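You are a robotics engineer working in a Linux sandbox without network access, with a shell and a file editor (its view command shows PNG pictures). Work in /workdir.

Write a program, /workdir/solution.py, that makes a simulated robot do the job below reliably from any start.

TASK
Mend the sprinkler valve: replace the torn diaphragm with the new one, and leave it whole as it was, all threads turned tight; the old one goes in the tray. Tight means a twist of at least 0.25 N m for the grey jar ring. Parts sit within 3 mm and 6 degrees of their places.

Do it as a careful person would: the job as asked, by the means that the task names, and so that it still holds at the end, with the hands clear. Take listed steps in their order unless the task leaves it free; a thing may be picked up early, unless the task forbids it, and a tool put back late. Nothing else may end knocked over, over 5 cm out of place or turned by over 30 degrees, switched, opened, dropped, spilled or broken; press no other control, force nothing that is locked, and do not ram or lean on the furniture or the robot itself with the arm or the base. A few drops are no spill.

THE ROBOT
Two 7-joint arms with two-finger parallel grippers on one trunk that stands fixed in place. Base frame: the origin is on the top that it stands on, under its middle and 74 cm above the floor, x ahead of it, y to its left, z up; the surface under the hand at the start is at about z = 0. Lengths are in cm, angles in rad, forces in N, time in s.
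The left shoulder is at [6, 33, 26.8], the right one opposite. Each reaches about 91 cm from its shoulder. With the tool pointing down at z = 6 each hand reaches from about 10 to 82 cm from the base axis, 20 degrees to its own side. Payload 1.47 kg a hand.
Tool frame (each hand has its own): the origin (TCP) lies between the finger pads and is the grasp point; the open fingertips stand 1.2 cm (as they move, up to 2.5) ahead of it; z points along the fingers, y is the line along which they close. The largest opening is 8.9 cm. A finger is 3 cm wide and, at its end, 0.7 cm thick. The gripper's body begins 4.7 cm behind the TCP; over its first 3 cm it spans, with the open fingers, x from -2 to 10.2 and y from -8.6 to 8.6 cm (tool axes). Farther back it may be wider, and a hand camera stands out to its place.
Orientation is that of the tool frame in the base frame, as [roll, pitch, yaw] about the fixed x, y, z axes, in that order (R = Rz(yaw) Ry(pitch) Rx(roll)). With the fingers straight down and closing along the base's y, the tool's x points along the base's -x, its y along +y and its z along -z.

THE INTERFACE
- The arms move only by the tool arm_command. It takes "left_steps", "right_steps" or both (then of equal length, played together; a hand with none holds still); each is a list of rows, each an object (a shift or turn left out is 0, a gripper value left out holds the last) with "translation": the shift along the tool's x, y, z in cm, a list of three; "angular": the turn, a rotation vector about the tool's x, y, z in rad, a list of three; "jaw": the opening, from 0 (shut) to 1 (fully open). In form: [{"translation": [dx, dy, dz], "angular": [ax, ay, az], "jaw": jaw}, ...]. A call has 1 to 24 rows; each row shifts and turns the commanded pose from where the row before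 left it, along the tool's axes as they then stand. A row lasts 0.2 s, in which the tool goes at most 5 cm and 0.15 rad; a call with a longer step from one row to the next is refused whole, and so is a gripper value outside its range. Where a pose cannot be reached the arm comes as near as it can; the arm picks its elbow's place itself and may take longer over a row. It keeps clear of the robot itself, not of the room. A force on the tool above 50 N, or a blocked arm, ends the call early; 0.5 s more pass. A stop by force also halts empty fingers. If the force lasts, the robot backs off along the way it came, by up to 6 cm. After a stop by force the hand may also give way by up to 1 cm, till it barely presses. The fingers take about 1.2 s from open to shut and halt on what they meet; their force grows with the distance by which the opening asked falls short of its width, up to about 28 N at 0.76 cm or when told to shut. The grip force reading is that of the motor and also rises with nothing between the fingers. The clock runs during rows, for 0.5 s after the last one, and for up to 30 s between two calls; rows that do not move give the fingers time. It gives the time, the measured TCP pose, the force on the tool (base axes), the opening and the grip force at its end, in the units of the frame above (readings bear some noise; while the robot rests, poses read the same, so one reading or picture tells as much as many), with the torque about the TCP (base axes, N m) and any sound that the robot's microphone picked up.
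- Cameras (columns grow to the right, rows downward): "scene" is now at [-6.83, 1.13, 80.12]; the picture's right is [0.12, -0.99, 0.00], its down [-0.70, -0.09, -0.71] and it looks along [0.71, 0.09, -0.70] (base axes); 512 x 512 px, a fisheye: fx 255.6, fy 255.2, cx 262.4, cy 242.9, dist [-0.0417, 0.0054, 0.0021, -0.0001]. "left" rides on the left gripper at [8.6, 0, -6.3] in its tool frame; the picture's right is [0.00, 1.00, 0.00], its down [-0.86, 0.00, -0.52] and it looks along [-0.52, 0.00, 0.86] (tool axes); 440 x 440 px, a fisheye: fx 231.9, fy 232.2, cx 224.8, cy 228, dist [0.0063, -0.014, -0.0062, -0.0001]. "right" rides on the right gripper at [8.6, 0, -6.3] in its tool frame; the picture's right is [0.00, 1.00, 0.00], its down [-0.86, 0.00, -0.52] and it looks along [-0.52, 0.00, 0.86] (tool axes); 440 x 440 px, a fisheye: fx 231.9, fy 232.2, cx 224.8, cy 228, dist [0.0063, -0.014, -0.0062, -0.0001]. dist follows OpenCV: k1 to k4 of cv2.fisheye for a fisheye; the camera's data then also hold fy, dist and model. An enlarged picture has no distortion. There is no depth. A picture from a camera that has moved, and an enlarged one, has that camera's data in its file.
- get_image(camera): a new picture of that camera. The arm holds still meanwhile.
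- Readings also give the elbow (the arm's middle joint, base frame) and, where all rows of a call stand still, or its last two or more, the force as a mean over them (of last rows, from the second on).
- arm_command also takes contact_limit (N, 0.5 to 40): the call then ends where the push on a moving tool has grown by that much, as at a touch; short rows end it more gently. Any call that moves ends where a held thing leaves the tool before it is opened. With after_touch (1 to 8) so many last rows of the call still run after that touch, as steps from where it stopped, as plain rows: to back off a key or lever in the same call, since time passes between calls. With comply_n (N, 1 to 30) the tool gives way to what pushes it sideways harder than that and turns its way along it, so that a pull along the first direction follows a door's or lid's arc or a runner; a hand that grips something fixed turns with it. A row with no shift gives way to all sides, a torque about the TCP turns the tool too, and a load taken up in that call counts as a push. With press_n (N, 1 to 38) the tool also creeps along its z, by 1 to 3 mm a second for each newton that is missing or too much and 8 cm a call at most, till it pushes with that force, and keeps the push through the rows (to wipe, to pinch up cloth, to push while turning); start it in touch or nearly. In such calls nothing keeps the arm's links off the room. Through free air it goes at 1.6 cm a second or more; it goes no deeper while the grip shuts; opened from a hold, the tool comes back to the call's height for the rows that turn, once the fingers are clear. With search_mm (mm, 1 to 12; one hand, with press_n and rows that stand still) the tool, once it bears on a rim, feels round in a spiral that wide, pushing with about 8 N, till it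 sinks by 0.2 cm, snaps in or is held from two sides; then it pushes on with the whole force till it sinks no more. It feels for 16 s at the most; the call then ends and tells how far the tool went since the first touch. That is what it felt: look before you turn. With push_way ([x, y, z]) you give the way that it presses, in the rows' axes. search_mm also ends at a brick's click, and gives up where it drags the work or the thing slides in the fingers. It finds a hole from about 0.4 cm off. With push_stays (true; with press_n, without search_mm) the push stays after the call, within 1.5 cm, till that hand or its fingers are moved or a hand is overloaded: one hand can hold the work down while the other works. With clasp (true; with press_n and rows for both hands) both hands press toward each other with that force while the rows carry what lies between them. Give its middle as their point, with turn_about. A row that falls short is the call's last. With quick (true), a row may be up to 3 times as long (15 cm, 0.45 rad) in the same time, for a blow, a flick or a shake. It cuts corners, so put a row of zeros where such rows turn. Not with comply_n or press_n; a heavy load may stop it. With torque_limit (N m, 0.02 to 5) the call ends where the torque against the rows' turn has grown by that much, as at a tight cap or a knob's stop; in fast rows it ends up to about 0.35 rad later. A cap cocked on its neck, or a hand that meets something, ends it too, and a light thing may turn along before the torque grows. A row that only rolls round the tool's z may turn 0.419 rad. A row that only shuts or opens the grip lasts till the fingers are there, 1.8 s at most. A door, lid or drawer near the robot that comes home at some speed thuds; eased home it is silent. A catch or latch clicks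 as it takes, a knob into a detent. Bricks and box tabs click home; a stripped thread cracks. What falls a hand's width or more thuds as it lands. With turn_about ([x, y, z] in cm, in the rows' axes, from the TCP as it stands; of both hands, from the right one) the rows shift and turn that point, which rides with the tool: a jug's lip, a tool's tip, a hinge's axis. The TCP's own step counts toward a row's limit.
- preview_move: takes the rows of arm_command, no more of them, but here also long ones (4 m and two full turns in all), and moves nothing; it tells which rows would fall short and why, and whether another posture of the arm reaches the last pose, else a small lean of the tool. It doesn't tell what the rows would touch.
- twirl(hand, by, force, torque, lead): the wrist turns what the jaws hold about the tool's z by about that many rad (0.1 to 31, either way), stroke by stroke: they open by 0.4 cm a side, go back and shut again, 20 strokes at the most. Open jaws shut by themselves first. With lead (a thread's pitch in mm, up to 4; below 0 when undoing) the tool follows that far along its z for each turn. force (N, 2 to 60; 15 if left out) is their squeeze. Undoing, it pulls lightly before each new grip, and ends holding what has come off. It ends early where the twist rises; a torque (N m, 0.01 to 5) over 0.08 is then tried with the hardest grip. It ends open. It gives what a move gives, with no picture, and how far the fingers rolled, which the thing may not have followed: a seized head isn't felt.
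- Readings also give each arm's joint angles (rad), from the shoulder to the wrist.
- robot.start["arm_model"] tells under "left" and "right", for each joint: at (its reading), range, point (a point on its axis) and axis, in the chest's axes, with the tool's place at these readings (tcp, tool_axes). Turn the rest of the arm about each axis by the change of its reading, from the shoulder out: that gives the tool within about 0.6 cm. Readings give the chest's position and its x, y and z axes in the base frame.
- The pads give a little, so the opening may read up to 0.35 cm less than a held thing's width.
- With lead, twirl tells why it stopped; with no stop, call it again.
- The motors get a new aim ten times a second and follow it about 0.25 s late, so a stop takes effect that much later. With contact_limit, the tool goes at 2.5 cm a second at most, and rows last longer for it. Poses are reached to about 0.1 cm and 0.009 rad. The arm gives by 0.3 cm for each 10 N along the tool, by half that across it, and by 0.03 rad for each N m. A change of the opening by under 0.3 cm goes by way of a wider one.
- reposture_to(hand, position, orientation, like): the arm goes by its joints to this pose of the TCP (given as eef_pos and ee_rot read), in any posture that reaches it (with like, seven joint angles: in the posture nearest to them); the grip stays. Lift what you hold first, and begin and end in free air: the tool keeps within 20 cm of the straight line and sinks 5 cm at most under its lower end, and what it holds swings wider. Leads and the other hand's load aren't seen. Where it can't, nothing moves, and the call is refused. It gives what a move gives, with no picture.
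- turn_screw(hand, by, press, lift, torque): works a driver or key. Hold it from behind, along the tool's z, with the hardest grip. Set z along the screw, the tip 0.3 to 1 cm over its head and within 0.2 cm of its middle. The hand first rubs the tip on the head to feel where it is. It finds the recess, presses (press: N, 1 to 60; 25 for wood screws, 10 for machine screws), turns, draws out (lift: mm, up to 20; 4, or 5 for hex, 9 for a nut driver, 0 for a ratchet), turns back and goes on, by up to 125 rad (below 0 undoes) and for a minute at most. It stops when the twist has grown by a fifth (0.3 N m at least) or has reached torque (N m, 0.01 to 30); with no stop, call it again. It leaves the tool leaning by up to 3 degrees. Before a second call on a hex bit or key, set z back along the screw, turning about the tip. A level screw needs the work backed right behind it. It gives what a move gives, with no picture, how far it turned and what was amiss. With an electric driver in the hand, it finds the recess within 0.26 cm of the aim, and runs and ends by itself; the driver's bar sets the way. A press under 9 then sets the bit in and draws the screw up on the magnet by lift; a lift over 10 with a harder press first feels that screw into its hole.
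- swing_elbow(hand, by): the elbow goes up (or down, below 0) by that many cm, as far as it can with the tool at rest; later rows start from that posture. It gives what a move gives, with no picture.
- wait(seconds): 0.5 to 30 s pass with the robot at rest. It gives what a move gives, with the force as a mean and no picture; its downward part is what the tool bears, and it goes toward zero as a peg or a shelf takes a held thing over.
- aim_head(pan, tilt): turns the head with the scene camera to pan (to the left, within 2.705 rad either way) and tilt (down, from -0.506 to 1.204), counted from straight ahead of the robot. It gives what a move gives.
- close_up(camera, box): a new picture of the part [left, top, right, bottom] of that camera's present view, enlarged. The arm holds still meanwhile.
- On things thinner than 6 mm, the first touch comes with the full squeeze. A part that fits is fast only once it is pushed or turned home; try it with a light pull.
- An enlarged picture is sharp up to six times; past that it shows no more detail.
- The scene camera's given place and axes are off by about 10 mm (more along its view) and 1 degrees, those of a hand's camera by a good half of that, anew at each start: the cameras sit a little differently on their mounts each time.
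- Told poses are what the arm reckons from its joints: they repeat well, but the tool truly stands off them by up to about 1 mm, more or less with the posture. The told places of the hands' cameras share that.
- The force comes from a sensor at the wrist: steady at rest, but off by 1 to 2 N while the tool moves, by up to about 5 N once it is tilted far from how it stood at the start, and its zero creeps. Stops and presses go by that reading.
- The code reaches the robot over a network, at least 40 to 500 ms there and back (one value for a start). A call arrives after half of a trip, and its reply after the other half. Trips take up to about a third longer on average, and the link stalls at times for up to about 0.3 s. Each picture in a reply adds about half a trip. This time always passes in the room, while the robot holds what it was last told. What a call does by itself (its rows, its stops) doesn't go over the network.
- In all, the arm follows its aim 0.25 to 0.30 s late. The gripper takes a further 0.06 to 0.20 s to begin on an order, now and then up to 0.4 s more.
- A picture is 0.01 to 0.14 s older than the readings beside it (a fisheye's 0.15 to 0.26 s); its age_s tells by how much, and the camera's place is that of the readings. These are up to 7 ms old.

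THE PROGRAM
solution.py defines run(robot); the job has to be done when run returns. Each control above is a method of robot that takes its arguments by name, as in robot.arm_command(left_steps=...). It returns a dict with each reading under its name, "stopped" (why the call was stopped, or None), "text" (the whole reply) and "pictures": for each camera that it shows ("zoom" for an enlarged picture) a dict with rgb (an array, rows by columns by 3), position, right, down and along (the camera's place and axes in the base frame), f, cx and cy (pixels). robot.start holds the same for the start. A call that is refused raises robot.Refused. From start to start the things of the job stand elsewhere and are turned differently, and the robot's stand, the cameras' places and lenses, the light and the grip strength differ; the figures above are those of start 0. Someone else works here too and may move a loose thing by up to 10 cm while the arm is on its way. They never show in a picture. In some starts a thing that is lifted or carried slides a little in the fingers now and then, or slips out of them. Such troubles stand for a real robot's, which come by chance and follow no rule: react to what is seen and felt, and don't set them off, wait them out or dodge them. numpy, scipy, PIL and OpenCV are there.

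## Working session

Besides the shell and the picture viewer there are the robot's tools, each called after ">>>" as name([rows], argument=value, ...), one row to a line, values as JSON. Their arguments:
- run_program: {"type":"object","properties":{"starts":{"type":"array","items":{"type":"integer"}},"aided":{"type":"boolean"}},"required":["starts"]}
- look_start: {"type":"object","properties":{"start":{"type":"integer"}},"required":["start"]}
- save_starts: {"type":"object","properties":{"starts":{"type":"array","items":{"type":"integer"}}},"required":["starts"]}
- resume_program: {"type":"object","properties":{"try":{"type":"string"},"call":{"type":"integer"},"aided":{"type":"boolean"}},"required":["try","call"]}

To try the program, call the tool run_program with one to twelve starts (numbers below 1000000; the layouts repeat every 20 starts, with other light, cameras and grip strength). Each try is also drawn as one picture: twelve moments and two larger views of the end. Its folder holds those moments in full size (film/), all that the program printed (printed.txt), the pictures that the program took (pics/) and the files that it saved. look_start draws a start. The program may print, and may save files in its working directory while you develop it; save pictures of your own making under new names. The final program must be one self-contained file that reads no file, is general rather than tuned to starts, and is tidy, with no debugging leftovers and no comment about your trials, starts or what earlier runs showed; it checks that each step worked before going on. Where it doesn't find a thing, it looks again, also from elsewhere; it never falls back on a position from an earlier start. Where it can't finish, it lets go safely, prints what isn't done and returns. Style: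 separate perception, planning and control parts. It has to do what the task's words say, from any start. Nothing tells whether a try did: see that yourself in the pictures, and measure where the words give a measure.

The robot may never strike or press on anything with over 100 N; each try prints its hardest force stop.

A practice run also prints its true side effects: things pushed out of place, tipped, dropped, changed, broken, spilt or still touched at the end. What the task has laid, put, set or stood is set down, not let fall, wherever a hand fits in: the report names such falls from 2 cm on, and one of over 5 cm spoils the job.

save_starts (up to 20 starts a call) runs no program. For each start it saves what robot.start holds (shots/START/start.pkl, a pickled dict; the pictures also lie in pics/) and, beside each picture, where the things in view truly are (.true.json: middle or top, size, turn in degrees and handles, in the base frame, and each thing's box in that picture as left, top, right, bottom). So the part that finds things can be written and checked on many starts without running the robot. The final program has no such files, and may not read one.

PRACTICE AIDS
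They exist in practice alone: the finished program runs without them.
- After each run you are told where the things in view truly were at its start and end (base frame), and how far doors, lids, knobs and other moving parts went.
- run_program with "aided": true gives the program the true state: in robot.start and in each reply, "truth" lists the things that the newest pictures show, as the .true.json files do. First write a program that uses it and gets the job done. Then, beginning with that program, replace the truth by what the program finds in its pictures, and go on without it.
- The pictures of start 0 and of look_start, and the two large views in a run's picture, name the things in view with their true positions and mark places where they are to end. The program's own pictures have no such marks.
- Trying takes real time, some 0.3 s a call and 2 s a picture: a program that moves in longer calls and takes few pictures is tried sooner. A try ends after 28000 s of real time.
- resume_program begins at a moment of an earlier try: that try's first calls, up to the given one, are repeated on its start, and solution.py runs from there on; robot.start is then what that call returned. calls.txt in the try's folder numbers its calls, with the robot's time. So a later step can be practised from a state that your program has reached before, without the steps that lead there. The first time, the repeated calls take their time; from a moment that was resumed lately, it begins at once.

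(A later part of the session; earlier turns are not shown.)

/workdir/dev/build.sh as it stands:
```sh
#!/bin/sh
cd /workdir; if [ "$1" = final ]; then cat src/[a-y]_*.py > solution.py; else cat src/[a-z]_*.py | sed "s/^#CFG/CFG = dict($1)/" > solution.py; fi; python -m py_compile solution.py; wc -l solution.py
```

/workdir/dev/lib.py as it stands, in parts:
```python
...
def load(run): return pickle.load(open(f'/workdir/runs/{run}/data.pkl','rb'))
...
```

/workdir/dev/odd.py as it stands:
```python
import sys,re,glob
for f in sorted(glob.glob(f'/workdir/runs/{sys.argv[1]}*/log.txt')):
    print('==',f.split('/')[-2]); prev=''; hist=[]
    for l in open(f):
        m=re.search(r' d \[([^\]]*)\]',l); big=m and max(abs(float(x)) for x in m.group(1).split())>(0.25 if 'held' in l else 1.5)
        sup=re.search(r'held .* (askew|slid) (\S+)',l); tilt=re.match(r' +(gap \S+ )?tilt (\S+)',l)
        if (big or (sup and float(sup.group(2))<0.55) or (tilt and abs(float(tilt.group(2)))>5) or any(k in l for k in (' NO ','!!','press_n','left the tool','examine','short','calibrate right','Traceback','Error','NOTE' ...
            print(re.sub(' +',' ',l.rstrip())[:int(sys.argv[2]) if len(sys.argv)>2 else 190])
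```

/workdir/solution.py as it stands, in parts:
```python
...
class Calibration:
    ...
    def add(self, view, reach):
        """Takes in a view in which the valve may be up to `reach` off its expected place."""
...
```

```bash
cd /workdir && python dev/odd.py 045 220; grep -h -i "twirl\|torque'" runs/045_*/log.txt | grep -i "'by'" | cut -c1-420
```

```text
== 045_start114
 #161 held torn diaphragm slid 0.53 [ 33.59 -12.57 6.96] d [-0. 0.02 -0.02] lean 0 TRUE [33.4, -12.7, 8.5] foot 6.9 tilt 0
 #227 held spring slid 0.53 [27.57 11.14 13.43] d [ 0. -0.03 -0.01] lean 0 TRUE [27.5, 11.0, 14.6] foot 13.5 tilt 0
== 045_start117
 #287 sight jar ring NO 0.47 [20.62 5.98 0. ] d [0.04 0.02 0. ] lean 0 TRUE [20.6, 6.0, 1.0] foot 0.0 tilt 0
 #300 sight jar ring NO 0.51 [20.63 5.91 0. ] d [ 0. -0. 0.] lean 0 TRUE [20.6, 6.0, 1.0] foot 0.0 tilt 0
 #316 t475.5 left {'press_n': 6, 'comply_n': 1} [32.49, 6.02, 11.06] F [-0.6, 0.2, 5.6] gap 5.77
== 045_start118
 #267 sight bonnet NO 0.49 [ 38.08 -13.49 0. ] d [0.01 0.01 0. ] lean 0 TRUE [38.2, -13.5, 2.9] foot 0.0 tilt 0
 #324 t530.4 left {'press_n': 6, 'comply_n': 1} [27.53, 10.98, 10.98] F [-1.0, 0.8, 6.1] gap 5.85
== 045_start120
 #272 t483.8 left {'press_n': 6, 'comply_n': 1} [27.61, 10.95, 13.82] F [-0.5, -0.2, 5.1] gap 2.45
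 #305 t541.3 left {'press_n': 6, 'comply_n': 1} [27.52, 10.99, 11.04] F [-0.4, -2.5, 5.0] gap 5.8
== 045_start121
 #298 t472.5 left {'press_n': 6, 'comply_n': 1} [32.48, 10.97, 10.89] F [0.3, -0.7, 3.4] gap 5.75
== 045_start122
 #175 NOTE low elbow [-17.6, 39.69, 43.59] [8.26, 6.26, 24.02] [3.14, -0.005, 0.763]
 #202 t289.8 left {'press_n': 6, 'comply_n': 1} [27.4, 16.12, 11.53] F [-1.5, -0.7, 7.0] gap 1.19
 #252 sight bonnet NO 0.49 [16.89 7.51 0. ] d [-0.05 0.11 0. ] lean 0 TRUE [17.1, 7.5, 2.9] foot 0.0 tilt 0
 #313 t432.7 left {'press_n': 6, 'comply_n': 1} [27.44, 15.98, 10.96] F [-2.4, 0.9, 9.6] gap 5.76
  #344 t546.5 left {'hand': 'left', 'by': 4, 'force': 30, 'torque': 0.45, 'lead': 2.5} [27.55, 10.96, 10.24] F [-0.3, 0.2, -0.1] gap 7.22 the twist at the wrist rose to the torque asked for fingers rolled: 0.157 strokes: 2 stopped: the twist at the wrist rose to the torque asked for
  #362 t572.2 left {'hand': 'left', 'by': 4, 'force': 30, 'torque': 0.45, 'lead': 2.5} [32.5, 6.0, 10.25] F [-0.1, 0.0, -0.1] gap 7.29 the twist at the wrist rose to the torque asked for fingers rolled: 0.297 strokes: 2 stopped: the twist at the wrist rose to the torque asked for
  #370 t634.6 left {'hand': 'left', 'by': 4, 'force': 30, 'torque': 0.45, 'lead': 2.5} [27.52, 10.96, 10.19] F [-0.4, 0.2, -0.4] gap 7.23 the twist at the wrist rose to the torque asked for fingers rolled: 0.175 strokes: 2 stopped: the twist at the wrist rose to the torque asked for
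  #351 t648.0 left {'hand': 'left', 'by': 4, 'force': 30, 'torque': 0.45, 'lead': 2.5} [27.53, 11.0, 10.18] F [-0.3, -0.1, -0.4] gap 7.25 the twist at the wrist rose to the torque asked for fingers rolled: 0.017 strokes: 2 stopped: the twist at the wrist rose to the torque asked for
  #344 t573.3 left {'hand': 'left', 'by': 4, 'force': 30, 'torque': 0.45, 'lead': 2.5} [32.53, 11.04, 10.22] F [-0.7, 0.5, -0.3] gap 7.16 the twist at the wrist rose to the torque asked for fingers rolled: 0.157 strokes: 2 stopped: the twist at the wrist rose to the torque asked for
  #359 t526.9 left {'hand': 'left', 'by': 4, 'force': 30, 'torque': 0.45, 'lead': 2.5} [27.52, 16.01, 10.17] F [-0.3, 0.3, 0.2] gap 7.27 the twist at the wrist rose to the torque asked for fingers rolled: 0.454 strokes: 2 stopped: the twist at the wrist rose to the torque asked for
```

View /workdir/runs/045_start120/film.png

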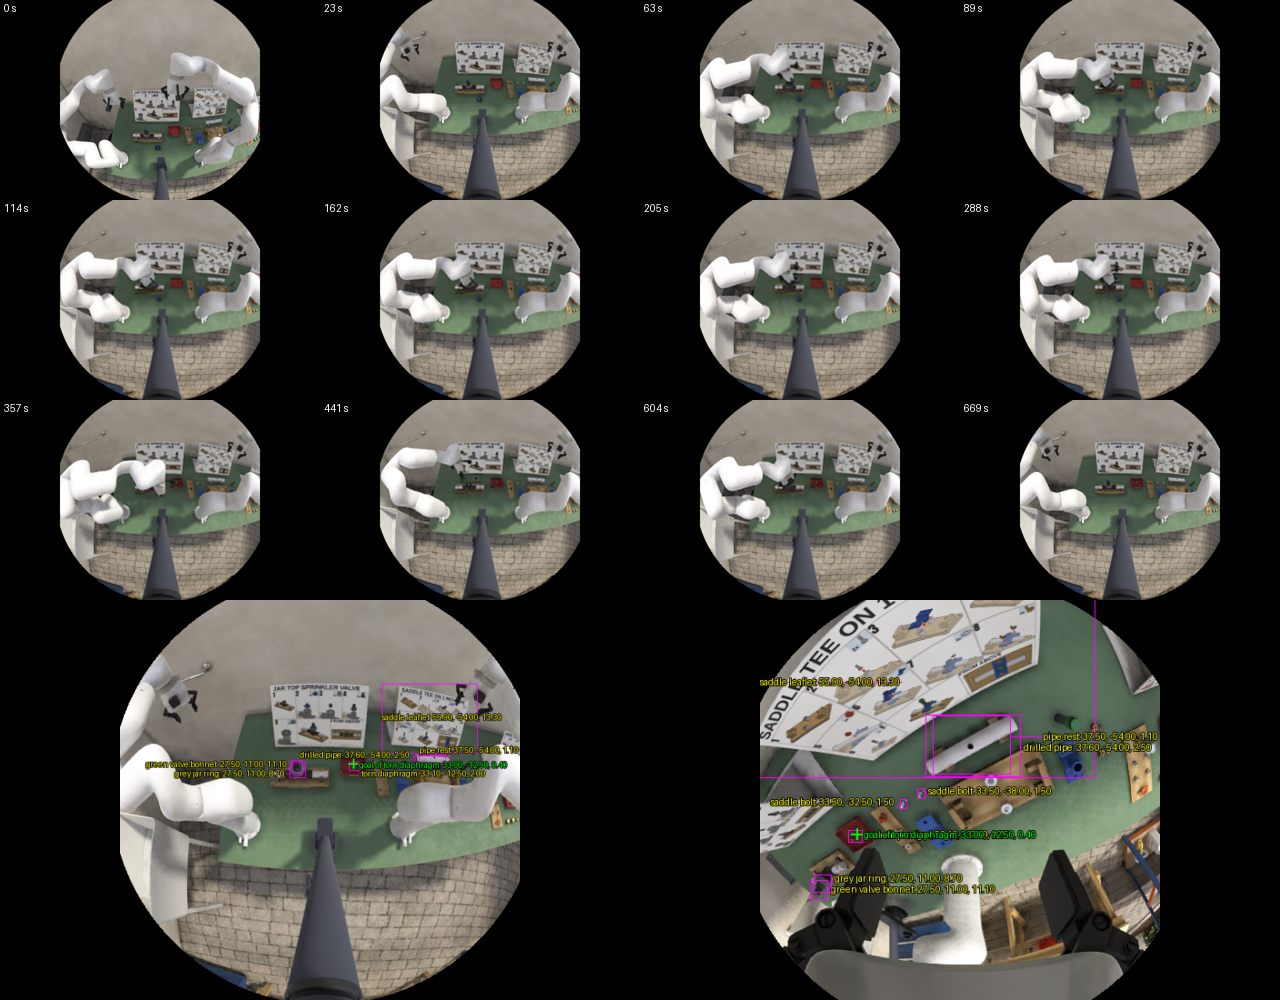

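```bash
cd /workdir && ls runs/045_start120 && grep -rl "at the end" runs/0[34]* | head; python - <<'E'
import pickle,glob
for f in sorted(glob.glob('runs/0[2-4]*/data.pkl')):
    try: D=pickle.load(open(f,'rb'))
    except Exception as e: continue
    R=[d for d in D if d['part']=='jar ring' and d.get('truth') and 'pose' in d]
    if not R: continue
    d=R[-1]
    t=[t for t in d['truth'] if 'ring' in t['name'] and 'jar' in t['name']]
    if t and d['pose'][2,3]>7: print(f.split('/')[1], round(d['pose'][2,3],3), {k:v for k,v in t[0].items() if k not in('box','name','size','handles')})
E
```

```text
calls.txt
data.pkl
film
film.png
log.txt
map.png
pics
printed.txt
solution.py
020_start0 7.782 {'centre': [27.5, 11.0, 8.7], 'yaw': 95.0, 'tilt': 0, 'foot_top_z': [7.7, 9.7]}
021_start1 7.671 {'centre': [32.5, 11.0, 8.7], 'yaw': -78.0, 'tilt': 0, 'foot_top_z': [7.7, 9.7]}
021_start5 7.756 {'centre': [32.5, 21.0, 8.7], 'yaw': 94.0, 'tilt': 0, 'foot_top_z': [7.7, 9.7]}
023_start10 7.696 {'centre': [27.5, 11.0, 8.7], 'yaw': -83.0, 'tilt': 0, 'foot_top_z': [7.7, 9.7]}
023_start11 7.71 {'centre': [22.5, 6.0, 8.7], 'yaw': 16.0, 'tilt': 0, 'foot_top_z': [7.7, 9.7]}
023_start12 7.742 {'centre': [32.5, 16.0, 8.7], 'yaw': 91.0, 'tilt': 0, 'foot_top_z': [7.7, 9.7]}
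023_start13 7.755 {'centre': [32.5, 6.0, 8.7], 'yaw': 94.0, 'tilt': 0, 'foot_top_z': [7.7, 9.7]}
023_start14 7.692 {'centre': [27.5, 11.0, 8.7], 'yaw': -93.0, 'tilt': 0, 'foot_top_z': [7.7, 9.7]}
023_start16 7.74 {'centre': [22.5, 6.0, 8.7], 'yaw': -76.0, 'tilt': 0, 'foot_top_z': [7.7, 9.7]}
023_start17 7.734 {'centre': [32.5, 6.0, 8.7], 'yaw': -80.0, 'tilt': 0, 'foot_top_z': [7.7, 9.7]}
023_start2 7.787 {'centre': [27.5, 16.0, 8.7], 'yaw': 102.0, 'tilt': 0, 'foot_top_z': [7.7, 9.7]}
023_start3 7.775 {'centre': [27.5, 16.0, 8.7], 'yaw': -80.0, 'tilt': 0, 'foot_top_z': [7.7, 9.7]}
023_start6 7.726 {'centre': [32.5, 16.0, 8.7], 'yaw': -79.0, 'tilt': 0, 'foot_top_z': [7.7, 9.7]}
023_start8 7.722 {'centre': [22.5, 16.0, 8.7], 'yaw': -73.0, 'tilt': 0, 'foot_top_z': [7.7, 9.7]}
023_start9 7.786 {'centre': [32.5, 6.0, 8.7], 'yaw': -86.0, 'tilt': 0, 'foot_top_z': [7.7, 9.7]}
025_start0 7.705 {'centre': [27.5, 11.0, 8.7], 'yaw': 94.0, 'tilt': 0, 'foot_top_z': [7.7, 9.7]}
025_start1 7.737 {'centre': [32.5, 11.0, 8.7], 'yaw': -79.0, 'tilt': 0, 'foot_top_z': [7.7, 9.7]}
025_start2 9.261 {'centre': [27.3, 15.8, 10.2], 'yaw': 14.0, 'tilt': 16, 'foot_top_z': [8.1, 12.2]}
025_start5 9.282 {'centre': [32.3, 20.8, 10.2], 'yaw': 35.0, 'tilt': 15, 'foot_top_z': [8.4, 12.0]}
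025_start7 7.769 {'centre': [32.5, 21.0, 8.7], 'yaw': 123.0, 'tilt': 0, 'foot_top_z': [7.7, 9.7]}
025_start9 7.73 {'centre': [32.5, 6.0, 8.7], 'yaw': 75.0, 'tilt': 0, 'foot_top_z': [7.7, 9.7]}
026_start0 7.749 {'centre': [27.5, 11.0, 8.7], 'yaw': -79.0, 'tilt': 0, 'foot_top_z': [7.7, 9.7]}
026_start5 7.75 {'centre': [32.5, 21.0, 8.7], 'yaw': -80.0, 'tilt': 0, 'foot_top_z': [7.7, 9.7]}
028_start0 7.693 {'centre': [27.5, 11.0, 8.7], 'yaw': 115.0, 'tilt': 0, 'foot_top_z': [7.7, 9.7]}
028_start11 7.749 {'centre': [22.5, 6.0, 8.7], 'yaw': 55.0, 'tilt': 0, 'foot_top_z': [7.7, 9.7]}
028_start12 7.632 {'centre': [32.5, 16.0, 8.7], 'yaw': -162.0, 'tilt': 0, 'foot_top_z': [7.7, 9.7]}
028_start13 7.733 {'centre': [32.5, 6.0, 8.7], 'yaw': 76.0, 'tilt': 0, 'foot_top_z': [7.7, 9.7]}
028_start2 7.714 {'centre': [27.5, 16.0, 8.7], 'yaw': 93.0, 'tilt': 0, 'foot_top_z': [7.7, 9.7]}
028_start3 7.818 {'centre': [27.5, 16.0, 8.7], 'yaw': -129.0, 'tilt': 0, 'foot_top_z': [7.7, 9.7]}
028_start4 7.7 {'centre': [27.5, 11.0, 8.7], 'yaw': -74.0, 'tilt': 0, 'foot_top_z': [7.7, 9.7]}
028_start6 7.71 {'centre': [32.5, 16.0, 8.7], 'yaw': -31.0, 'tilt': 0, 'foot_top_z': [7.7, 9.7]}
028_start8 7.753 {'centre': [22.5, 16.0, 8.7], 'yaw': -37.0, 'tilt': 0, 'foot_top_z': [7.7, 9.7]}
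028_start9 7.749 {'centre': [32.5, 6.0, 8.7], 'yaw': 8.0, 'tilt': 0, 'foot_top_z': [7.7, 9.7]}
029_start10 7.77 {'centre': [27.5, 11.0, 8.7], 'yaw': 95.0, 'tilt': 0, 'foot_top_z': [7.7, 9.7]}
029_start11 7.741 {'centre': [22.5, 6.0, 8.7], 'yaw': -122.0, 'tilt': 0, 'foot_top_z': [7.7, 9.7]}
029_start17 7.708 {'centre': [32.5, 6.0, 8.7], 'yaw': -148.0, 'tilt': 0, 'foot_top_z': [7.7, 9.7]}
029_start5 7.729 {'centre': [32.5, 21.0, 8.7], 'yaw': -87.0, 'tilt': 0, 'foot_top_z': [7.7, 9.7]}
030_start1 7.752 {'centre': [32.5, 11.0, 8.7], 'yaw': 93.0, 'tilt': 0, 'foot_top_z': [7.7, 9.7]}
030_start13 7.735 {'centre': [32.5, 6.0, 8.7], 'yaw': 98.0, 'tilt': 0, 'foot_top_z': [7.7, 9.7]}
030_start14 7.691 {'centre': [27.5, 11.0, 8.7], 'yaw': -16.0, 'tilt': 0, 'foot_top_z': [7.7, 9.7]}
030_start15 7.747 {'centre': [27.5, 11.0, 8.7], 'yaw': 97.0, 'tilt': 0, 'foot_top_z': [7.7, 9.7]}
030_start16 7.714 {'centre': [22.5, 6.0, 8.7], 'yaw': -26.0, 'tilt': 0, 'foot_top_z': [7.7, 9.7]}
030_start19 7.737 {'centre': [27.5, 16.0, 8.7], 'yaw': 41.0, 'tilt': 0, 'foot_top_z': [7.7, 9.7]}
030_start7 7.726 {'centre': [32.5, 21.0, 8.7], 'yaw': -90.0, 'tilt': 0, 'foot_top_z': [7.7, 9.7]}
030_start8 7.727 {'centre': [22.5, 16.0, 8.7], 'yaw': -88.0, 'tilt': 0, 'foot_top_z': [7.7, 9.7]}
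031_start18 7.713 {'centre': [27.5, 11.0, 8.7], 'yaw': 141.0, 'tilt': 0, 'foot_top_z': [7.7, 9.7]}
031_start2 7.774 {'centre': [27.5, 16.0, 8.7], 'yaw': -91.0, 'tilt': 0, 'foot_top_z': [7.7, 9.7]}
032_start10 7.735 {'centre': [27.5, 11.0, 8.7], 'yaw': -86.0, 'tilt': 0, 'foot_top_z': [7.7, 9.7]}
032_start12 7.728 {'centre': [32.5, 16.0, 8.7], 'yaw': 0.0, 'tilt': 0, 'foot_top_z': [7.7, 9.7]}
032_start15 7.742 {'centre': [27.5, 11.0, 8.7], 'yaw': 95.0, 'tilt': 0, 'foot_top_z': [7.7, 9.7]}
032_start16 7.781 {'centre': [22.5, 6.0, 8.7], 'yaw': -16.0, 'tilt': 0, 'foot_top_z': [7.7, 9.7]}
032_start17 7.743 {'centre': [32.5, 6.0, 8.7], 'yaw': -154.0, 'tilt': 0, 'foot_top_z': [7.7, 9.7]}
032_start2 7.769 {'centre': [27.5, 16.0, 8.7], 'yaw': -96.0, 'tilt': 0, 'foot_top_z': [7.7, 9.7]}
032_start3 7.744 {'centre': [27.5, 16.0, 8.7], 'yaw': -76.0, 'tilt': 0, 'foot_top_z': [7.7, 9.7]}
032_start5 7.829 {'centre': [32.5, 21.0, 8.7], 'yaw': 28.0, 'tilt': 0, 'foot_top_z': [7.7, 9.7]}
033_start40 7.747 {'centre': [27.5, 11.0, 8.7], 'yaw': -85.0, 'tilt': 0, 'foot_top_z': [7.7, 9.7]}
033_start41 7.751 {'centre': [32.5, 11.0, 8.7], 'yaw': -78.0, 'tilt': 0, 'foot_top_z': [7.7, 9.7]}
033_start42 7.773 {'centre': [27.5, 16.0, 8.7], 'yaw': -94.0, 'tilt': 0, 'foot_top_z': [7.7, 9.7]}
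033_start43 7.707 {'centre': [27.5, 16.0, 8.7], 'yaw': -78.0, 'tilt': 0, 'foot_top_z': [7.7, 9.7]}
033_start44 7.728 {'centre': [27.5, 11.0, 8.7], 'yaw': -85.0, 'tilt': 0, 'foot_top_z': [7.7, 9.7]}
033_start45 7.736 {'centre': [32.5, 21.0, 8.7], 'yaw': -84.0, 'tilt': 0, 'foot_top_z': [7.7, 9.7]}
033_start46 7.724 {'centre': [32.5, 16.0, 8.7], 'yaw': -81.0, 'tilt': 0, 'foot_top_z': [7.7, 9.7]}
033_start47 7.717 {'centre': [32.5, 21.0, 8.7], 'yaw': -81.0, 'tilt': 0, 'foot_top_z': [7.7, 9.7]}
033_start48 7.701 {'centre': [22.5, 16.0, 8.7], 'yaw': 97.0, 'tilt': 0, 'foot_top_z': [7.7, 9.7]}
033_start49 7.725 {'centre': [32.5, 6.0, 8.7], 'yaw': -83.0, 'tilt': 0, 'foot_top_z': [7.7, 9.7]}
033_start50 7.739 {'centre': [27.5, 11.0, 8.7], 'yaw': -96.0, 'tilt': 0, 'foot_top_z': [7.7, 9.7]}
033_start51 7.69 {'centre': [22.5, 6.0, 8.7], 'yaw': -89.0, 'tilt': 0, 'foot_top_z': [7.7, 9.7]}
035_start114 7.733 {'centre': [27.5, 11.0, 8.7], 'yaw': -80.0, 'tilt': 0, 'foot_top_z': [7.7, 9.7]}
035_start117 7.758 {'centre': [32.5, 6.0, 8.7], 'yaw': -37.0, 'tilt': 0, 'foot_top_z': [7.7, 9.7]}
035_start120 7.779 {'centre': [27.5, 11.0, 8.7], 'yaw': -83.0, 'tilt': 0, 'foot_top_z': [7.7, 9.7]}
044_start118 7.744 {'centre': [27.5, 11.0, 8.7], 'yaw': 155.0, 'tilt': 0, 'foot_top_z': [7.7, 9.7]}
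045_start114 7.718 {'centre': [27.5, 11.0, 8.7], 'yaw': -79.0, 'tilt': 0, 'foot_top_z': [7.7, 9.7]}
045_start117 7.776 {'centre': [32.5, 6.0, 8.7], 'yaw': -39.0, 'tilt': 0, 'foot_top_z': [7.7, 9.7]}
045_start118 7.756 {'centre': [27.5, 11.0, 8.7], 'yaw': -89.0, 'tilt': 0, 'foot_top_z': [7.7, 9.7]}
045_start120 7.758 {'centre': [27.5, 11.0, 8.7], 'yaw': 93.0, 'tilt': 0, 'foot_top_z': [7.7, 9.7]}
045_start121 7.707 {'centre': [32.5, 11.0, 8.7], 'yaw': -79.0, 'tilt': 0, 'foot_top_z': [7.7, 9.7]}
045_start122 7.799 {'centre': [27.5, 16.0, 8.7], 'yaw': -79.0, 'tilt': 0, 'foot_top_z': [7.7, 9.7]}
```

```bash
cd /workdir && sh dev/build.sh final && cp solution.py dev/final_v6.py && grep -n "print\|open(\|pickle\|truth\|debug\|start [0-9]" solution.py; python - <<'E'
import ast,re,collections
s=open('/workdir/solution.py').read()
t=ast.parse(s)
names=collections.Counter(re.findall(r'[A-Za-z_][A-Za-z_0-9]*',s))
defs=set()
for n in ast.walk(t):
    if isinstance(n,(ast.FunctionDef,ast.ClassDef)): defs.add(n.name)
    if isinstance(n,ast.Name) and isinstance(n.ctx,ast.Store): defs.add(n.id)
    if isinstance(n,ast.Attribute) and isinstance(n.ctx,ast.Store): defs.add(n.attr)
    if isinstance(n,ast.alias): defs.add(n.asname or n.name)
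    if isinstance(n,ast.arg): defs.add(n.arg)
print([d for d in defs if names[d]<2])
for f in ast.walk(t):
    if isinstance(f,ast.FunctionDef):
        st={n.id for n in ast.walk(f) if isinstance(n,ast.Name) and isinstance(n.ctx,ast.Store)}|{a.arg for a in f.args.args}
        ld={n.id for n in ast.walk(f) if isinstance(n,ast.Name) and isinstance(n.ctx,ast.Load)}
        u=st-ld-{'_','self'}
        if u: print(f.name,u)
print(repr(s[-200:]))
E
```

```text
1888 solution.py
1016:def in_the_open(pose, distance):
1065:        way_out = plan_route(obstacles, side, [start, in_the_open(start, 8)], body, start[2, 3], clearance=1.5)[:2]
1343:        for spot in (place, in_the_open(place, 7)):
1859:                print(f'{step.name}: {trouble}')
1878:                print(trouble)
1888:    print('Not done: ' + '; '.join(undone) if undone else 'The valve is mended and the torn diaphragm is in the tray.')
['run']
edges {'eye'}
"ally:\n        job.finish()\n    undone = [step.name for step in job.remaining()]\n    print('Not done: ' + '; '.join(undone) if undone else 'The valve is mended and the torn diaphragm is in the tray.')\n"
```

>>> run_program(starts=[200,201,202,203,204,205,206,207,208,209,210,211])

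```text
start 200: the program ran to its end; ended at 552 s after 362 calls; force stops 0; side effects: none; picture: runs/046_start200/film.png
truly, at the start (base frame, cm): new diaphragm middle [17.5, 2.5, 1.6], turned 87.0 degrees; green valve bonnet middle [27.5, 11.0, 11.1], turned -90.0 degrees; grey jar ring middle [27.5, 11.0, 8.7], turned -90.0 degrees; scrap tray top [33.0, -12.5, 0.4], turned -90.0 degrees; valve leaflet middle [53.7, 2.7, 13.3], turned -91.0 degrees; tray middle [33.0, -12.5, 1.2], turned -90.0 degrees; orange grommet middle [33.0, -25.0, 1.9], turned -90.0 degrees; saddle washer middle [27.5, -25.0, 1.7], turned -90.0 degrees
truly, at the end (base frame, cm): new diaphragm middle [27.5, 11.0, 8.7], turned 110.0 degrees; green valve bonnet middle [27.5, 11.0, 11.1], turned -86.0 degrees; grey jar ring middle [27.5, 11.0, 8.7], turned 96.0 degrees; torn diaphragm middle [33.0, -12.5, 2.0], turned -46.0 degrees; scrap tray top [33.0, -12.5, 0.4], turned -90.0 degrees; saddle leaflet middle [55.9, -54.0, 13.3], turned -90.0 degrees; drilled pipe middle [37.6, -54.0, 2.5], turned -90.0 degrees; pipe rest middle [37.5, -54.0, 1.1], turned -90.0 degrees; saddle bolt middle [33.5, -38.0, 1.5], turned -90.0 degrees
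The valve is mended and the torn diaphragm is in the tray.

start 201: the program ran to its end; ended at 580 s after 401 calls; force stops 0; side effects: none; picture: runs/046_start201/film.png
truly, at the start (base frame, cm): new diaphragm middle [12.1, -5.1, 1.6], turned -21.0 degrees; green valve bonnet middle [32.5, 11.0, 11.1], turned -90.0 degrees; grey jar ring middle [32.5, 11.0, 8.7], turned -90.0 degrees; scrap tray top [34.1, -15.8, 0.4], turned 171.0 degrees; valve leaflet middle [51.7, 12.9, 13.3], turned -93.0 degrees; tray middle [34.1, -15.8, 1.2], turned 171.0 degrees; orange grommet middle [38.0, -25.0, 1.9], turned -90.0 degrees; saddle washer middle [32.5, -25.0, 1.7], turned -90.0 degrees; washer board middle [32.5, -25.0, 0.8], turned -90.0 degrees; saddle washer middle [27.0, -25.0, 1.7], turned -90.0 degrees; saddle bolt middle [38.5, -32.5, 1.5], turned -90.0 degrees; lower saddle half middle [27.5, -34.5, 1.0], turned -90.0 degrees; saddle bolt middle [38.5, -38.0, 1.5], turned -90.0 degrees
truly, at the end (base frame, cm): new diaphragm middle [32.6, 11.0, 8.7], turned 20.0 degrees; green valve bonnet middle [32.5, 11.0, 11.1], turned -93.0 degrees; grey jar ring middle [32.5, 11.0, 8.7], turned 173.0 degrees; torn diaphragm middle [33.9, -15.9, 2.0], turned -140.0 degrees; scrap tray top [34.1, -15.8, 0.4], turned 171.0 degrees; drilled pipe middle [42.6, -54.0, 2.5], turned -90.0 degrees; saddle leaflet middle [60.9, -54.0, 13.3], turned -90.0 degrees; pipe rest middle [42.5, -54.0, 1.1], turned -90.0 degrees; saddle bolt middle [38.5, -38.0, 1.5], turned -90.0 degrees; saddle bolt middle [38.5, -32.5, 1.5], turned -90.0 degrees; saddle outlet middle [27.5, -73.0, 2.2], turned -90.0 degrees; lower saddle half middle [27.5, -34.5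, 1.0], turned -90.0 degrees; orange grommet middle [38.0, -25.0, 1.9], turned -90.0 degrees
The valve is mended and the torn diaphragm is in the tray.

start 202: the program ran to its end; ended at 573 s after 414 calls; force stops 0; side effects: none; picture: runs/046_start202/film.png
truly, at the start (base frame, cm): new diaphragm middle [8.5, 6.4, 1.6], turned 159.0 degrees; green valve bonnet middle [27.5, 16.0, 11.1], turned -90.0 degrees; grey jar ring middle [27.5, 16.0, 8.7], turned -90.0 degrees; scrap tray top [17.5, -6.9, 0.4], turned 148.0 degrees; valve leaflet middle [46.4, 21.7, 13.3], turned -80.0 degrees; tray middle [17.5, -6.9, 1.2], turned 148.0 degrees; orange grommet middle [33.0, -20.0, 1.9], turned -90.0 degrees; saddle washer middle [27.5, -20.0, 1.7], turned -90.0 degrees; saddle washer middle [22.0, -20.0, 1.7], turned -90.0 degrees; washer board middle [27.5, -20.0, 0.8], turned -90.0 degrees
truly, at the end (base frame, cm): new diaphragm middle [27.5, 16.0, 8.7], turned 76.0 degrees; green valve bonnet middle [27.5, 16.0, 11.1], turned -95.0 degrees; grey jar ring middle [27.5, 16.0, 8.7], turned -78.0 degrees; torn diaphragm middle [17.6, -6.9, 2.0], turned -169.0 degrees; scrap tray top [17.5, -6.9, 0.4], turned 148.0 degrees; saddle leaflet middle [55.9, -49.0, 13.3], turned -90.0 degrees; drilled pipe middle [37.6, -49.0, 2.5], turned -90.0 degrees; pipe rest middle [37.5, -49.0, 1.1], turned -90.0 degrees; valve leaflet middle [46.4, 21.7, 13.3], turned -80.0 degrees; saddle bolt middle [33.5, -33.0, 1.5], turned -90.0 degrees; saddle outlet middle [22.5, -68.0, 2.2], turned -90.0 degrees
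take out the bonnet: the bonnet slipped out of the fingers
take out the spring: the bonnet slipped out of the fingers
The valve is mended and the torn diaphragm is in the tray.

start 203: the program ran to its end; ended at 580 s after 360 calls; force stops 0; side effects: none; picture: runs/046_start203/film.png
truly, at the start (base frame, cm): new diaphragm middle [18.6, 4.7, 1.6], turned 42.0 degrees; green valve bonnet middle [27.5, 16.0, 11.1], turned -90.0 degrees; grey jar ring middle [27.5, 16.0, 8.7], turned -90.0 degrees; scrap tray top [33.0, -7.5, 0.4], turned -90.0 degrees; valve leaflet middle [54.7, 20.3, 13.3], turned -85.0 degrees; tray middle [33.0, -7.5, 1.2], turned -90.0 degrees; orange grommet middle [33.0, -20.0, 1.9], turned -90.0 degrees; saddle washer middle [27.5, -20.0, 1.7], turned -90.0 degrees; saddle washer middle [22.0, -20.0, 1.7], turned -90.0 degrees; washer board middle [27.5, -20.0, 0.8], turned -90.0 degrees; saddle bolt middle [33.5, -27.5, 1.5], turned -90.0 degrees; lower saddle half middle [22.5, -29.5, 1.0], turned -90.0 degrees
truly, at the end (base frame, cm): new diaphragm middle [27.5, 15.9, 8.7], turned 42.0 degrees; green valve bonnet middle [27.5, 15.9, 11.1], turned -91.0 degrees; grey jar ring middle [27.5, 16.0, 8.7], turned -78.0 degrees; torn diaphragm middle [33.3, -7.6, 2.0], turned -65.0 degrees; scrap tray top [33.0, -7.5, 0.4], turned -90.0 degrees; saddle leaflet middle [55.9, -49.0, 13.3], turned -90.0 degrees; drilled pipe middle [37.6, -49.0, 2.5], turned -90.0 degrees; pipe rest middle [37.5, -49.0, 1.1], turned -90.0 degrees; saddle bolt middle [33.5, -33.0, 1.5], turned -90.0 degrees; saddle outlet middle [22.5, -68.0, 2.2], turned -90.0 degrees
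The valve is mended and the torn diaphragm is in the tray.

start 204: the program ran to its end; ended at 559 s after 387 calls; force stops 0; side effects: none; picture: runs/046_start204/film.png
truly, at the start (base frame, cm): new diaphragm middle [34.6, 6.6, 1.6], turned 142.0 degrees; green valve bonnet middle [27.5, 11.0, 11.1], turned -90.0 degrees; grey jar ring middle [27.5, 11.0, 8.7], turned -90.0 degrees; scrap tray top [13.6, -7.9, 0.4], turned 86.0 degrees; valve leaflet middle [52.4, 19.3, 13.3], turned -81.0 degrees; orange grommet middle [33.0, -25.0, 1.9], turned -90.0 degrees
truly, at the end (base frame, cm): new diaphragm middle [27.5, 11.0, 8.7], turned 97.0 degrees; green valve bonnet middle [27.5, 11.0, 11.1], turned -91.0 degrees; grey jar ring middle [27.5, 11.0, 8.7], turned -79.0 degrees; torn diaphragm middle [13.9, -8.1, 2.0], turned -52.0 degrees; scrap tray top [13.6, -7.9, 0.4], turned 86.0 degrees; saddle leaflet middle [55.9, -54.0, 13.3], turned -90.0 degrees; drilled pipe middle [37.6, -54.0, 2.5], turned -90.0 degrees; pipe rest middle [37.5, -54.0, 1.1], turned -90.0 degrees; saddle bolt middle [33.5, -38.0, 1.5], turned -90.0 degrees
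The valve is mended and the torn diaphragm is in the tray.

start 205: the program ran to its end; ended at 568 s after 373 calls; force stops 0; side effects: none; picture: runs/046_start205/film.png
truly, at the start (base frame, cm): new diaphragm middle [39.7, 10.6, 1.6], turned 137.0 degrees; green valve bonnet middle [32.5, 21.0, 11.1], turned -90.0 degrees; grey jar ring middle [32.5, 21.0, 8.7], turned -90.0 degrees; scrap tray top [19.6, -2.8, 0.4], turned 130.0 degrees; tray middle [19.6, -2.8, 1.2], turned 130.0 degrees; saddle washer middle [32.5, -15.0, 1.7], turned -90.0 degrees; valve leaflet middle [55.8, 17.5, 13.3], turned -96.0 degrees; orange grommet middle [38.0, -15.0, 1.9], turned -90.0 degrees; saddle washer middle [27.0, -15.0, 1.7], turned -90.0 degrees; washer board middle [32.5, -15.0, 0.8], turned -90.0 degrees
truly, at the end (base frame, cm): new diaphragm middle [32.5, 21.0, 8.7], turned 170.0 degrees; green valve bonnet middle [32.5, 21.0, 11.1], turned -89.0 degrees; grey jar ring middle [32.5, 21.0, 8.7], turned -95.0 degrees; torn diaphragm middle [19.6, -2.8, 2.0], turned 153.0 degrees; scrap tray top [19.6, -2.8, 0.4], turned 130.0 degrees; drilled pipe middle [42.6, -44.0, 2.5], turned -90.0 degrees; saddle leaflet middle [60.9, -44.0, 13.3], turned -90.0 degrees; pipe rest middle [42.5, -44.0, 1.1], turned -90.0 degrees; saddle outlet middle [27.5, -63.0, 2.2], turned -90.0 degrees
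The valve is mended and the torn diaphragm is in the tray.

start 206: the program ran to its end; ended at 557 s after 364 calls; force stops 0; side effects: none; picture: runs/046_start206/film.png
truly, at the start (base frame, cm): new diaphragm middle [32.7, -3.4, 1.6], turned -143.0 degrees; green valve bonnet middle [32.5, 16.0, 11.1], turned -90.0 degrees; grey jar ring middle [32.5, 16.0, 8.7], turned -90.0 degrees; scrap tray top [21.8, -9.5, 0.4], turned 99.0 degrees; orange grommet middle [38.0, -20.0, 1.9], turned -90.0 degrees; valve leaflet middle [59.0, 14.1, 13.3], turned -85.0 degrees; saddle washer middle [32.5, -20.0, 1.7], turned -90.0 degrees; washer board middle [32.5, -20.0, 0.8], turned -90.0 degrees; saddle bolt middle [38.5, -27.5, 1.5], turned -90.0 degrees; saddle washer middle [27.0, -20.0, 1.7], turned -90.0 degrees; tray middle [21.8, -9.5, 1.2], turned 99.0 degrees; saddle bolt middle [38.5, -33.0, 1.5], turned -90.0 degrees
truly, at the end (base frame, cm): new diaphragm middle [32.5, 16.0, 8.7], turned -122.0 degrees; green valve bonnet middle [32.5, 16.0, 11.1], turned -90.0 degrees; grey jar ring middle [32.5, 16.0, 8.7], turned -75.0 degrees; torn diaphragm middle [21.9, -9.5, 2.0], turned -55.0 degrees; scrap tray top [21.8, -9.5, 0.4], turned 99.0 degrees; drilled pipe middle [42.6, -49.0, 2.5], turned -90.0 degrees; saddle leaflet middle [60.9, -49.0, 13.3], turned -90.0 degrees; pipe rest middle [42.5, -49.0, 1.1], turned -90.0 degrees; saddle outlet middle [27.5, -68.0, 2.2], turned -90.0 degrees; saddle bolt middle [38.5, -33.0, 1.5], turned -90.0 degrees; saddle bolt middle [38.5, -27.5, 1.5], turned -90.0 degrees
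The valve is mended and the torn diaphragm is in the tray.

start 207: the program ran to its end; ended at 699 s after 446 calls; force stops 0; side effects: none; picture: runs/046_start207/film.png
truly, at the start (base frame, cm): new diaphragm middle [24.7, 15.7, 1.6], turned 148.0 degrees; green valve bonnet middle [32.5, 21.0, 11.1], turned -90.0 degrees; grey jar ring middle [32.5, 21.0, 8.7], turned -90.0 degrees; scrap tray top [35.9, -2.9, 0.4], turned 161.0 degrees; tray middle [35.9, -2.9, 1.2], turned 161.0 degrees; valve leaflet middle [57.3, 25.7, 13.3], turned -95.0 degrees; saddle washer middle [32.5, -15.0, 1.7], turned -90.0 degrees; saddle washer middle [27.0, -15.0, 1.7], turned -90.0 degrees; orange grommet middle [38.0, -15.0, 1.9], turned -90.0 degrees; washer board middle [32.5, -15.0, 0.8], turned -90.0 degrees
truly, at the end (base frame, cm): new diaphragm middle [32.5, 21.0, 8.7], turned 139.0 degrees; green valve bonnet middle [32.5, 21.0, 11.1], turned 172.0 degrees; grey jar ring middle [32.5, 21.0, 8.7], turned -78.0 degrees; torn diaphragm middle [36.0, -2.9, 2.0], turned -168.0 degrees; scrap tray top [35.9, -2.9, 0.4], turned 161.0 degrees; drilled pipe middle [42.6, -44.0, 2.5], turned -90.0 degrees; saddle leaflet middle [60.9, -44.0, 13.3], turned -90.0 degrees; pipe rest middle [42.5, -44.0, 1.1], turned -90.0 degrees; saddle outlet middle [27.5, -63.0, 2.2], turned -90.0 degrees; valve leaflet middle [57.3, 25.7, 13.3], turned -95.0 degrees
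find the valve: the left camera could not be calibrated on the valve
put in the bonnet: the bonnet slipped out of the fingers
put in the bonnet: the bonnet slipped out of the fingers
The valve is mended and the torn diaphragm is in the tray.

start 208: the program ran to its end; ended at 1042 s after 791 calls; force stops 0; side effects: none; picture: runs/046_start208/film.png
truly, at the start (base frame, cm): new diaphragm middle [14.8, 2.9, 1.6], turned -62.0 degrees; green valve bonnet middle [22.5, 16.0, 11.1], turned -90.0 degrees; grey jar ring middle [22.5, 16.0, 8.7], turned -90.0 degrees; scrap tray top [12.8, -9.2, 0.4], turned 160.0 degrees; valve leaflet middle [41.6, 25.3, 13.3], turned -76.0 degrees; orange grommet middle [28.0, -20.0, 1.9], turned -90.0 degrees
truly, at the end (base frame, cm): new diaphragm middle [22.5, 16.0, 8.7], turned -73.0 degrees; green valve bonnet middle [22.5, 16.0, 11.1], turned -91.0 degrees; grey jar ring middle [22.5, 16.0, 8.7], turned -89.0 degrees; torn diaphragm middle [12.4, -9.4, 2.0], turned -154.0 degrees; scrap tray top [12.8, -9.2, 0.4], turned 160.0 degrees; saddle leaflet middle [50.9, -49.0, 13.3], turned -90.0 degrees; drilled pipe middle [32.6, -49.0, 2.5], turned -90.0 degrees; pipe rest middle [32.5, -49.0, 1.1], turned -90.0 degrees; valve leaflet middle [41.6, 25.3, 13.3], turned -76.0 degrees; saddle bolt middle [28.5, -33.0, 1.5], turned -90.0 degrees; saddle outlet middle [17.5, -68.0, 2.2], turned -90.0 degrees
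put in the new diaphragm: the new diaphragm was not found
find the new diaphragm: the new diaphragm was not found
find the new diaphragm: the new diaphragm was not found
The valve is mended and the torn diaphragm is in the tray.

start 209: the program ran to its end; ended at 644 s after 358 calls; force stops 0; side effects: none; picture: runs/046_start209/film.png
truly, at the start (base frame, cm): new diaphragm middle [38.8, -7.5, 1.6], turned -168.0 degrees; green valve bonnet middle [32.5, 6.0, 11.1], turned -90.0 degrees; grey jar ring middle [32.5, 6.0, 8.7], turned -90.0 degrees; scrap tray top [21.3, -16.3, 0.4], turned 78.0 degrees; orange grommet middle [38.0, -30.0, 1.9], turned -90.0 degrees; saddle washer middle [32.5, -30.0, 1.7], turned -90.0 degrees; saddle washer middle [27.0, -30.0, 1.7], turned -90.0 degrees; washer board middle [32.5, -30.0, 0.8], turned -90.0 degrees; valve leaflet middle [59.1, 0.0, 13.3], turned -94.0 degrees; tray middle [21.3, -16.3, 1.2], turned 78.0 degrees; saddle bolt middle [38.5, -37.5, 1.5], turned -90.0 degrees; lower saddle half middle [27.5, -39.5, 1.0], turned -90.0 degrees
truly, at the end (base frame, cm): new diaphragm middle [32.5, 6.0, 8.7], turned 168.0 degrees; green valve bonnet middle [32.5, 6.0, 11.1], turned -90.0 degrees; grey jar ring middle [32.5, 6.0, 8.7], turned -82.0 degrees; torn diaphragm middle [21.4, -16.2, 2.0], turned -60.0 degrees; scrap tray top [21.3, -16.3, 0.4], turned 78.0 degrees; drilled pipe middle [42.6, -59.0, 2.5], turned -90.0 degrees; saddle leaflet middle [60.9, -59.0, 13.3], turned -90.0 degrees; pipe rest middle [42.5, -59.0, 1.1], turned -90.0 degrees; saddle bolt middle [38.5, -43.0, 1.5], turned -90.0 degrees; saddle bolt middle [38.5, -37.5, 1.5], turned -90.0 degrees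; lower saddle half middle [27.5, -39.5, 1.0], turned -90.0 degrees; orange grommet middle [38.0, -30.0, 1.9], turned -90.0 degrees
The valve is mended and the torn diaphragm is in the tray.

start 210: the program ran to its end; ended at 516 s after 366 calls; force stops 0; side effects: none; picture: runs/046_start210/film.png
truly, at the start (base frame, cm): new diaphragm middle [9.3, -12.5, 1.6], turned 19.0 degrees; green valve bonnet middle [27.5, 11.0, 11.1], turned -90.0 degrees; grey jar ring middle [27.5, 11.0, 8.7], turned -90.0 degrees; scrap tray top [33.0, -12.5, 0.4], turned -90.0 degrees; valve leaflet middle [48.6, 17.5, 13.3], turned -80.0 degrees; tray middle [33.0, -12.5, 1.2], turned -90.0 degrees; orange grommet middle [33.0, -25.0, 1.9], turned -90.0 degrees; saddle washer middle [27.5, -25.0, 1.7], turned -90.0 degrees
truly, at the end (base frame, cm): new diaphragm middle [27.5, 11.0, 8.7], turned 31.0 degrees; green valve bonnet middle [27.5, 11.0, 11.1], turned -90.0 degrees; grey jar ring middle [27.5, 11.0, 8.7], turned -78.0 degrees; torn diaphragm middle [33.2, -12.6, 2.0], turned -46.0 degrees; scrap tray top [33.0, -12.5, 0.4], turned -90.0 degrees; saddle leaflet middle [55.9, -54.0, 13.3], turned -90.0 degrees; drilled pipe middle [37.6, -54.0, 2.5], turned -90.0 degrees; pipe rest middle [37.5, -54.0, 1.1], turned -90.0 degrees; saddle bolt middle [33.5, -38.0, 1.5], turned -90.0 degrees
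The valve is mended and the torn diaphragm is in the tray.

start 211: the program ran to its end; ended at 675 s after 469 calls; force stops 0; side effects: none; picture: runs/046_start211/film.png
truly, at the start (base frame, cm): new diaphragm middle [10.0, 1.4, 1.6], turned 136.0 degrees; green valve bonnet middle [22.5, 6.0, 11.1], turned -90.0 degrees; grey jar ring middle [22.5, 6.0, 8.7], turned -90.0 degrees; scrap tray top [17.6, -17.8, 0.4], turned 20.0 degrees; valve leaflet middle [49.9, -2.3, 13.3], turned -90.0 degrees; orange grommet middle [28.0, -30.0, 1.9], turned -90.0 degrees; saddle washer middle [22.5, -30.0, 1.7], turned -90.0 degrees; tray middle [17.6, -17.8, 1.2], turned 20.0 degrees; washer board middle [22.5, -30.0, 0.8], turned -90.0 degrees; saddle bolt middle [28.5, -37.5, 1.5], turned -90.0 degrees; saddle washer middle [17.0, -30.0, 1.7], turned -90.0 degrees; saddle bolt middle [28.5, -43.0, 1.5], turned -90.0 degrees; lower saddle half middle [17.5, -39.5, 1.0], turned -90.0 degrees
truly, at the end (base frame, cm): new diaphragm middle [22.5, 6.0, 8.7], turned 87.0 degrees; green valve bonnet middle [22.5, 6.0, 11.1], turned -36.0 degrees; grey jar ring middle [22.5, 6.0, 8.7], turned -26.0 degrees; torn diaphragm middle [17.5, -17.9, 2.0], turned -109.0 degrees; scrap tray top [17.6, -17.8, 0.4], turned 20.0 degrees; saddle leaflet middle [50.9, -59.0, 13.3], turned -90.0 degrees; drilled pipe middle [32.6, -59.0, 2.5], turned -90.0 degrees; pipe rest middle [32.5, -59.0, 1.1], turned -90.0 degrees; saddle bolt middle [28.5, -43.0, 1.5], turned -90.0 degrees; saddle bolt middle [28.5, -37.5, 1.5], turned -90.0 degrees; orange grommet middle [28.0, -30.0, 1.9], turned -90.0 degrees; lower saddle half middle [17.5, -39.5, 1.0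], turned -90.0 degrees
put in the bonnet: the bonnet slipped out of the fingers
The valve is mended and the torn diaphragm is in the tray.
```

```bash
cd /workdir && cat dev/sheet.py && head -30 runs/046_start207/calls.txt && ls runs/046_start207/pics | head -30 && ls runs/046_start208/pics | wc -l
```

```text
import sys,glob,os
from PIL import Image, ImageDraw
run=sys.argv[1]; a,b=int(sys.argv[2]),int(sys.argv[3]); S=int(sys.argv[4]) if len(sys.argv)>4 else 240
fs=[f for f in sorted(glob.glob(f'runs/{run}/pics/*_zoom.png')) if a<=int(os.path.basename(f)[:3])<=b]
n=len(fs); C=max(1,1440//S); R=(n+C-1)//C
im=Image.new('RGB',(C*S,R*S))
for k,f in enumerate(fs):
    t=Image.open(f).convert('RGB').resize((S,S),Image.LANCZOS); ImageDraw.Draw(t).text((3,3),os.path.basename(f)[:3],fill=(255,255,0))
    im.paste(t,((k%C)*S,(k//C)*S))
im.save('pics/a.png')
1 1.4 s wait
2 2.4 s arm_command
3 7.0 s arm_command
4 12.6 s arm_command
5 14.0 s arm_command
6 15.6 s aim_head
7 15.8 s get_image
8 17.5 s wait
9 17.7 s close_up
10 18.2 s get_image
11 18.6 s close_up
12 19.9 s arm_command
13 20.2 s preview_move
14 20.4 s preview_move
15 20.7 s preview_move
16 20.9 s preview_move
17 21.2 s preview_move
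18 21.5 s preview_move
19 21.7 s preview_move
20 22.0 s preview_move
21 23.2 s aim_head
22 23.5 s get_image
23 25.1 s wait
24 25.4 s close_up
25 25.9 s get_image
26 26.3 s close_up
27 27.5 s arm_command
28 27.8 s preview_move
29 30.4 s arm_command
30 31.8 s arm_command
000_left.json
000_left.png
000_right.json
000_right.png
000_scene.json
000_scene.png
009_scene.json
009_scene.png
011_zoom.json
011_zoom.png
012_scene.json
012_scene.png
013_zoom.json
013_zoom.png
024_scene.json
024_scene.png
026_zoom.json
026_zoom.png
027_scene.json
027_scene.png
028_zoom.json
028_zoom.png
035_zoom.json
035_zoom.png
041_zoom.json
041_zoom.png
048_zoom.json
048_zoom.png
054_zoom.json
054_zoom.png
436
```

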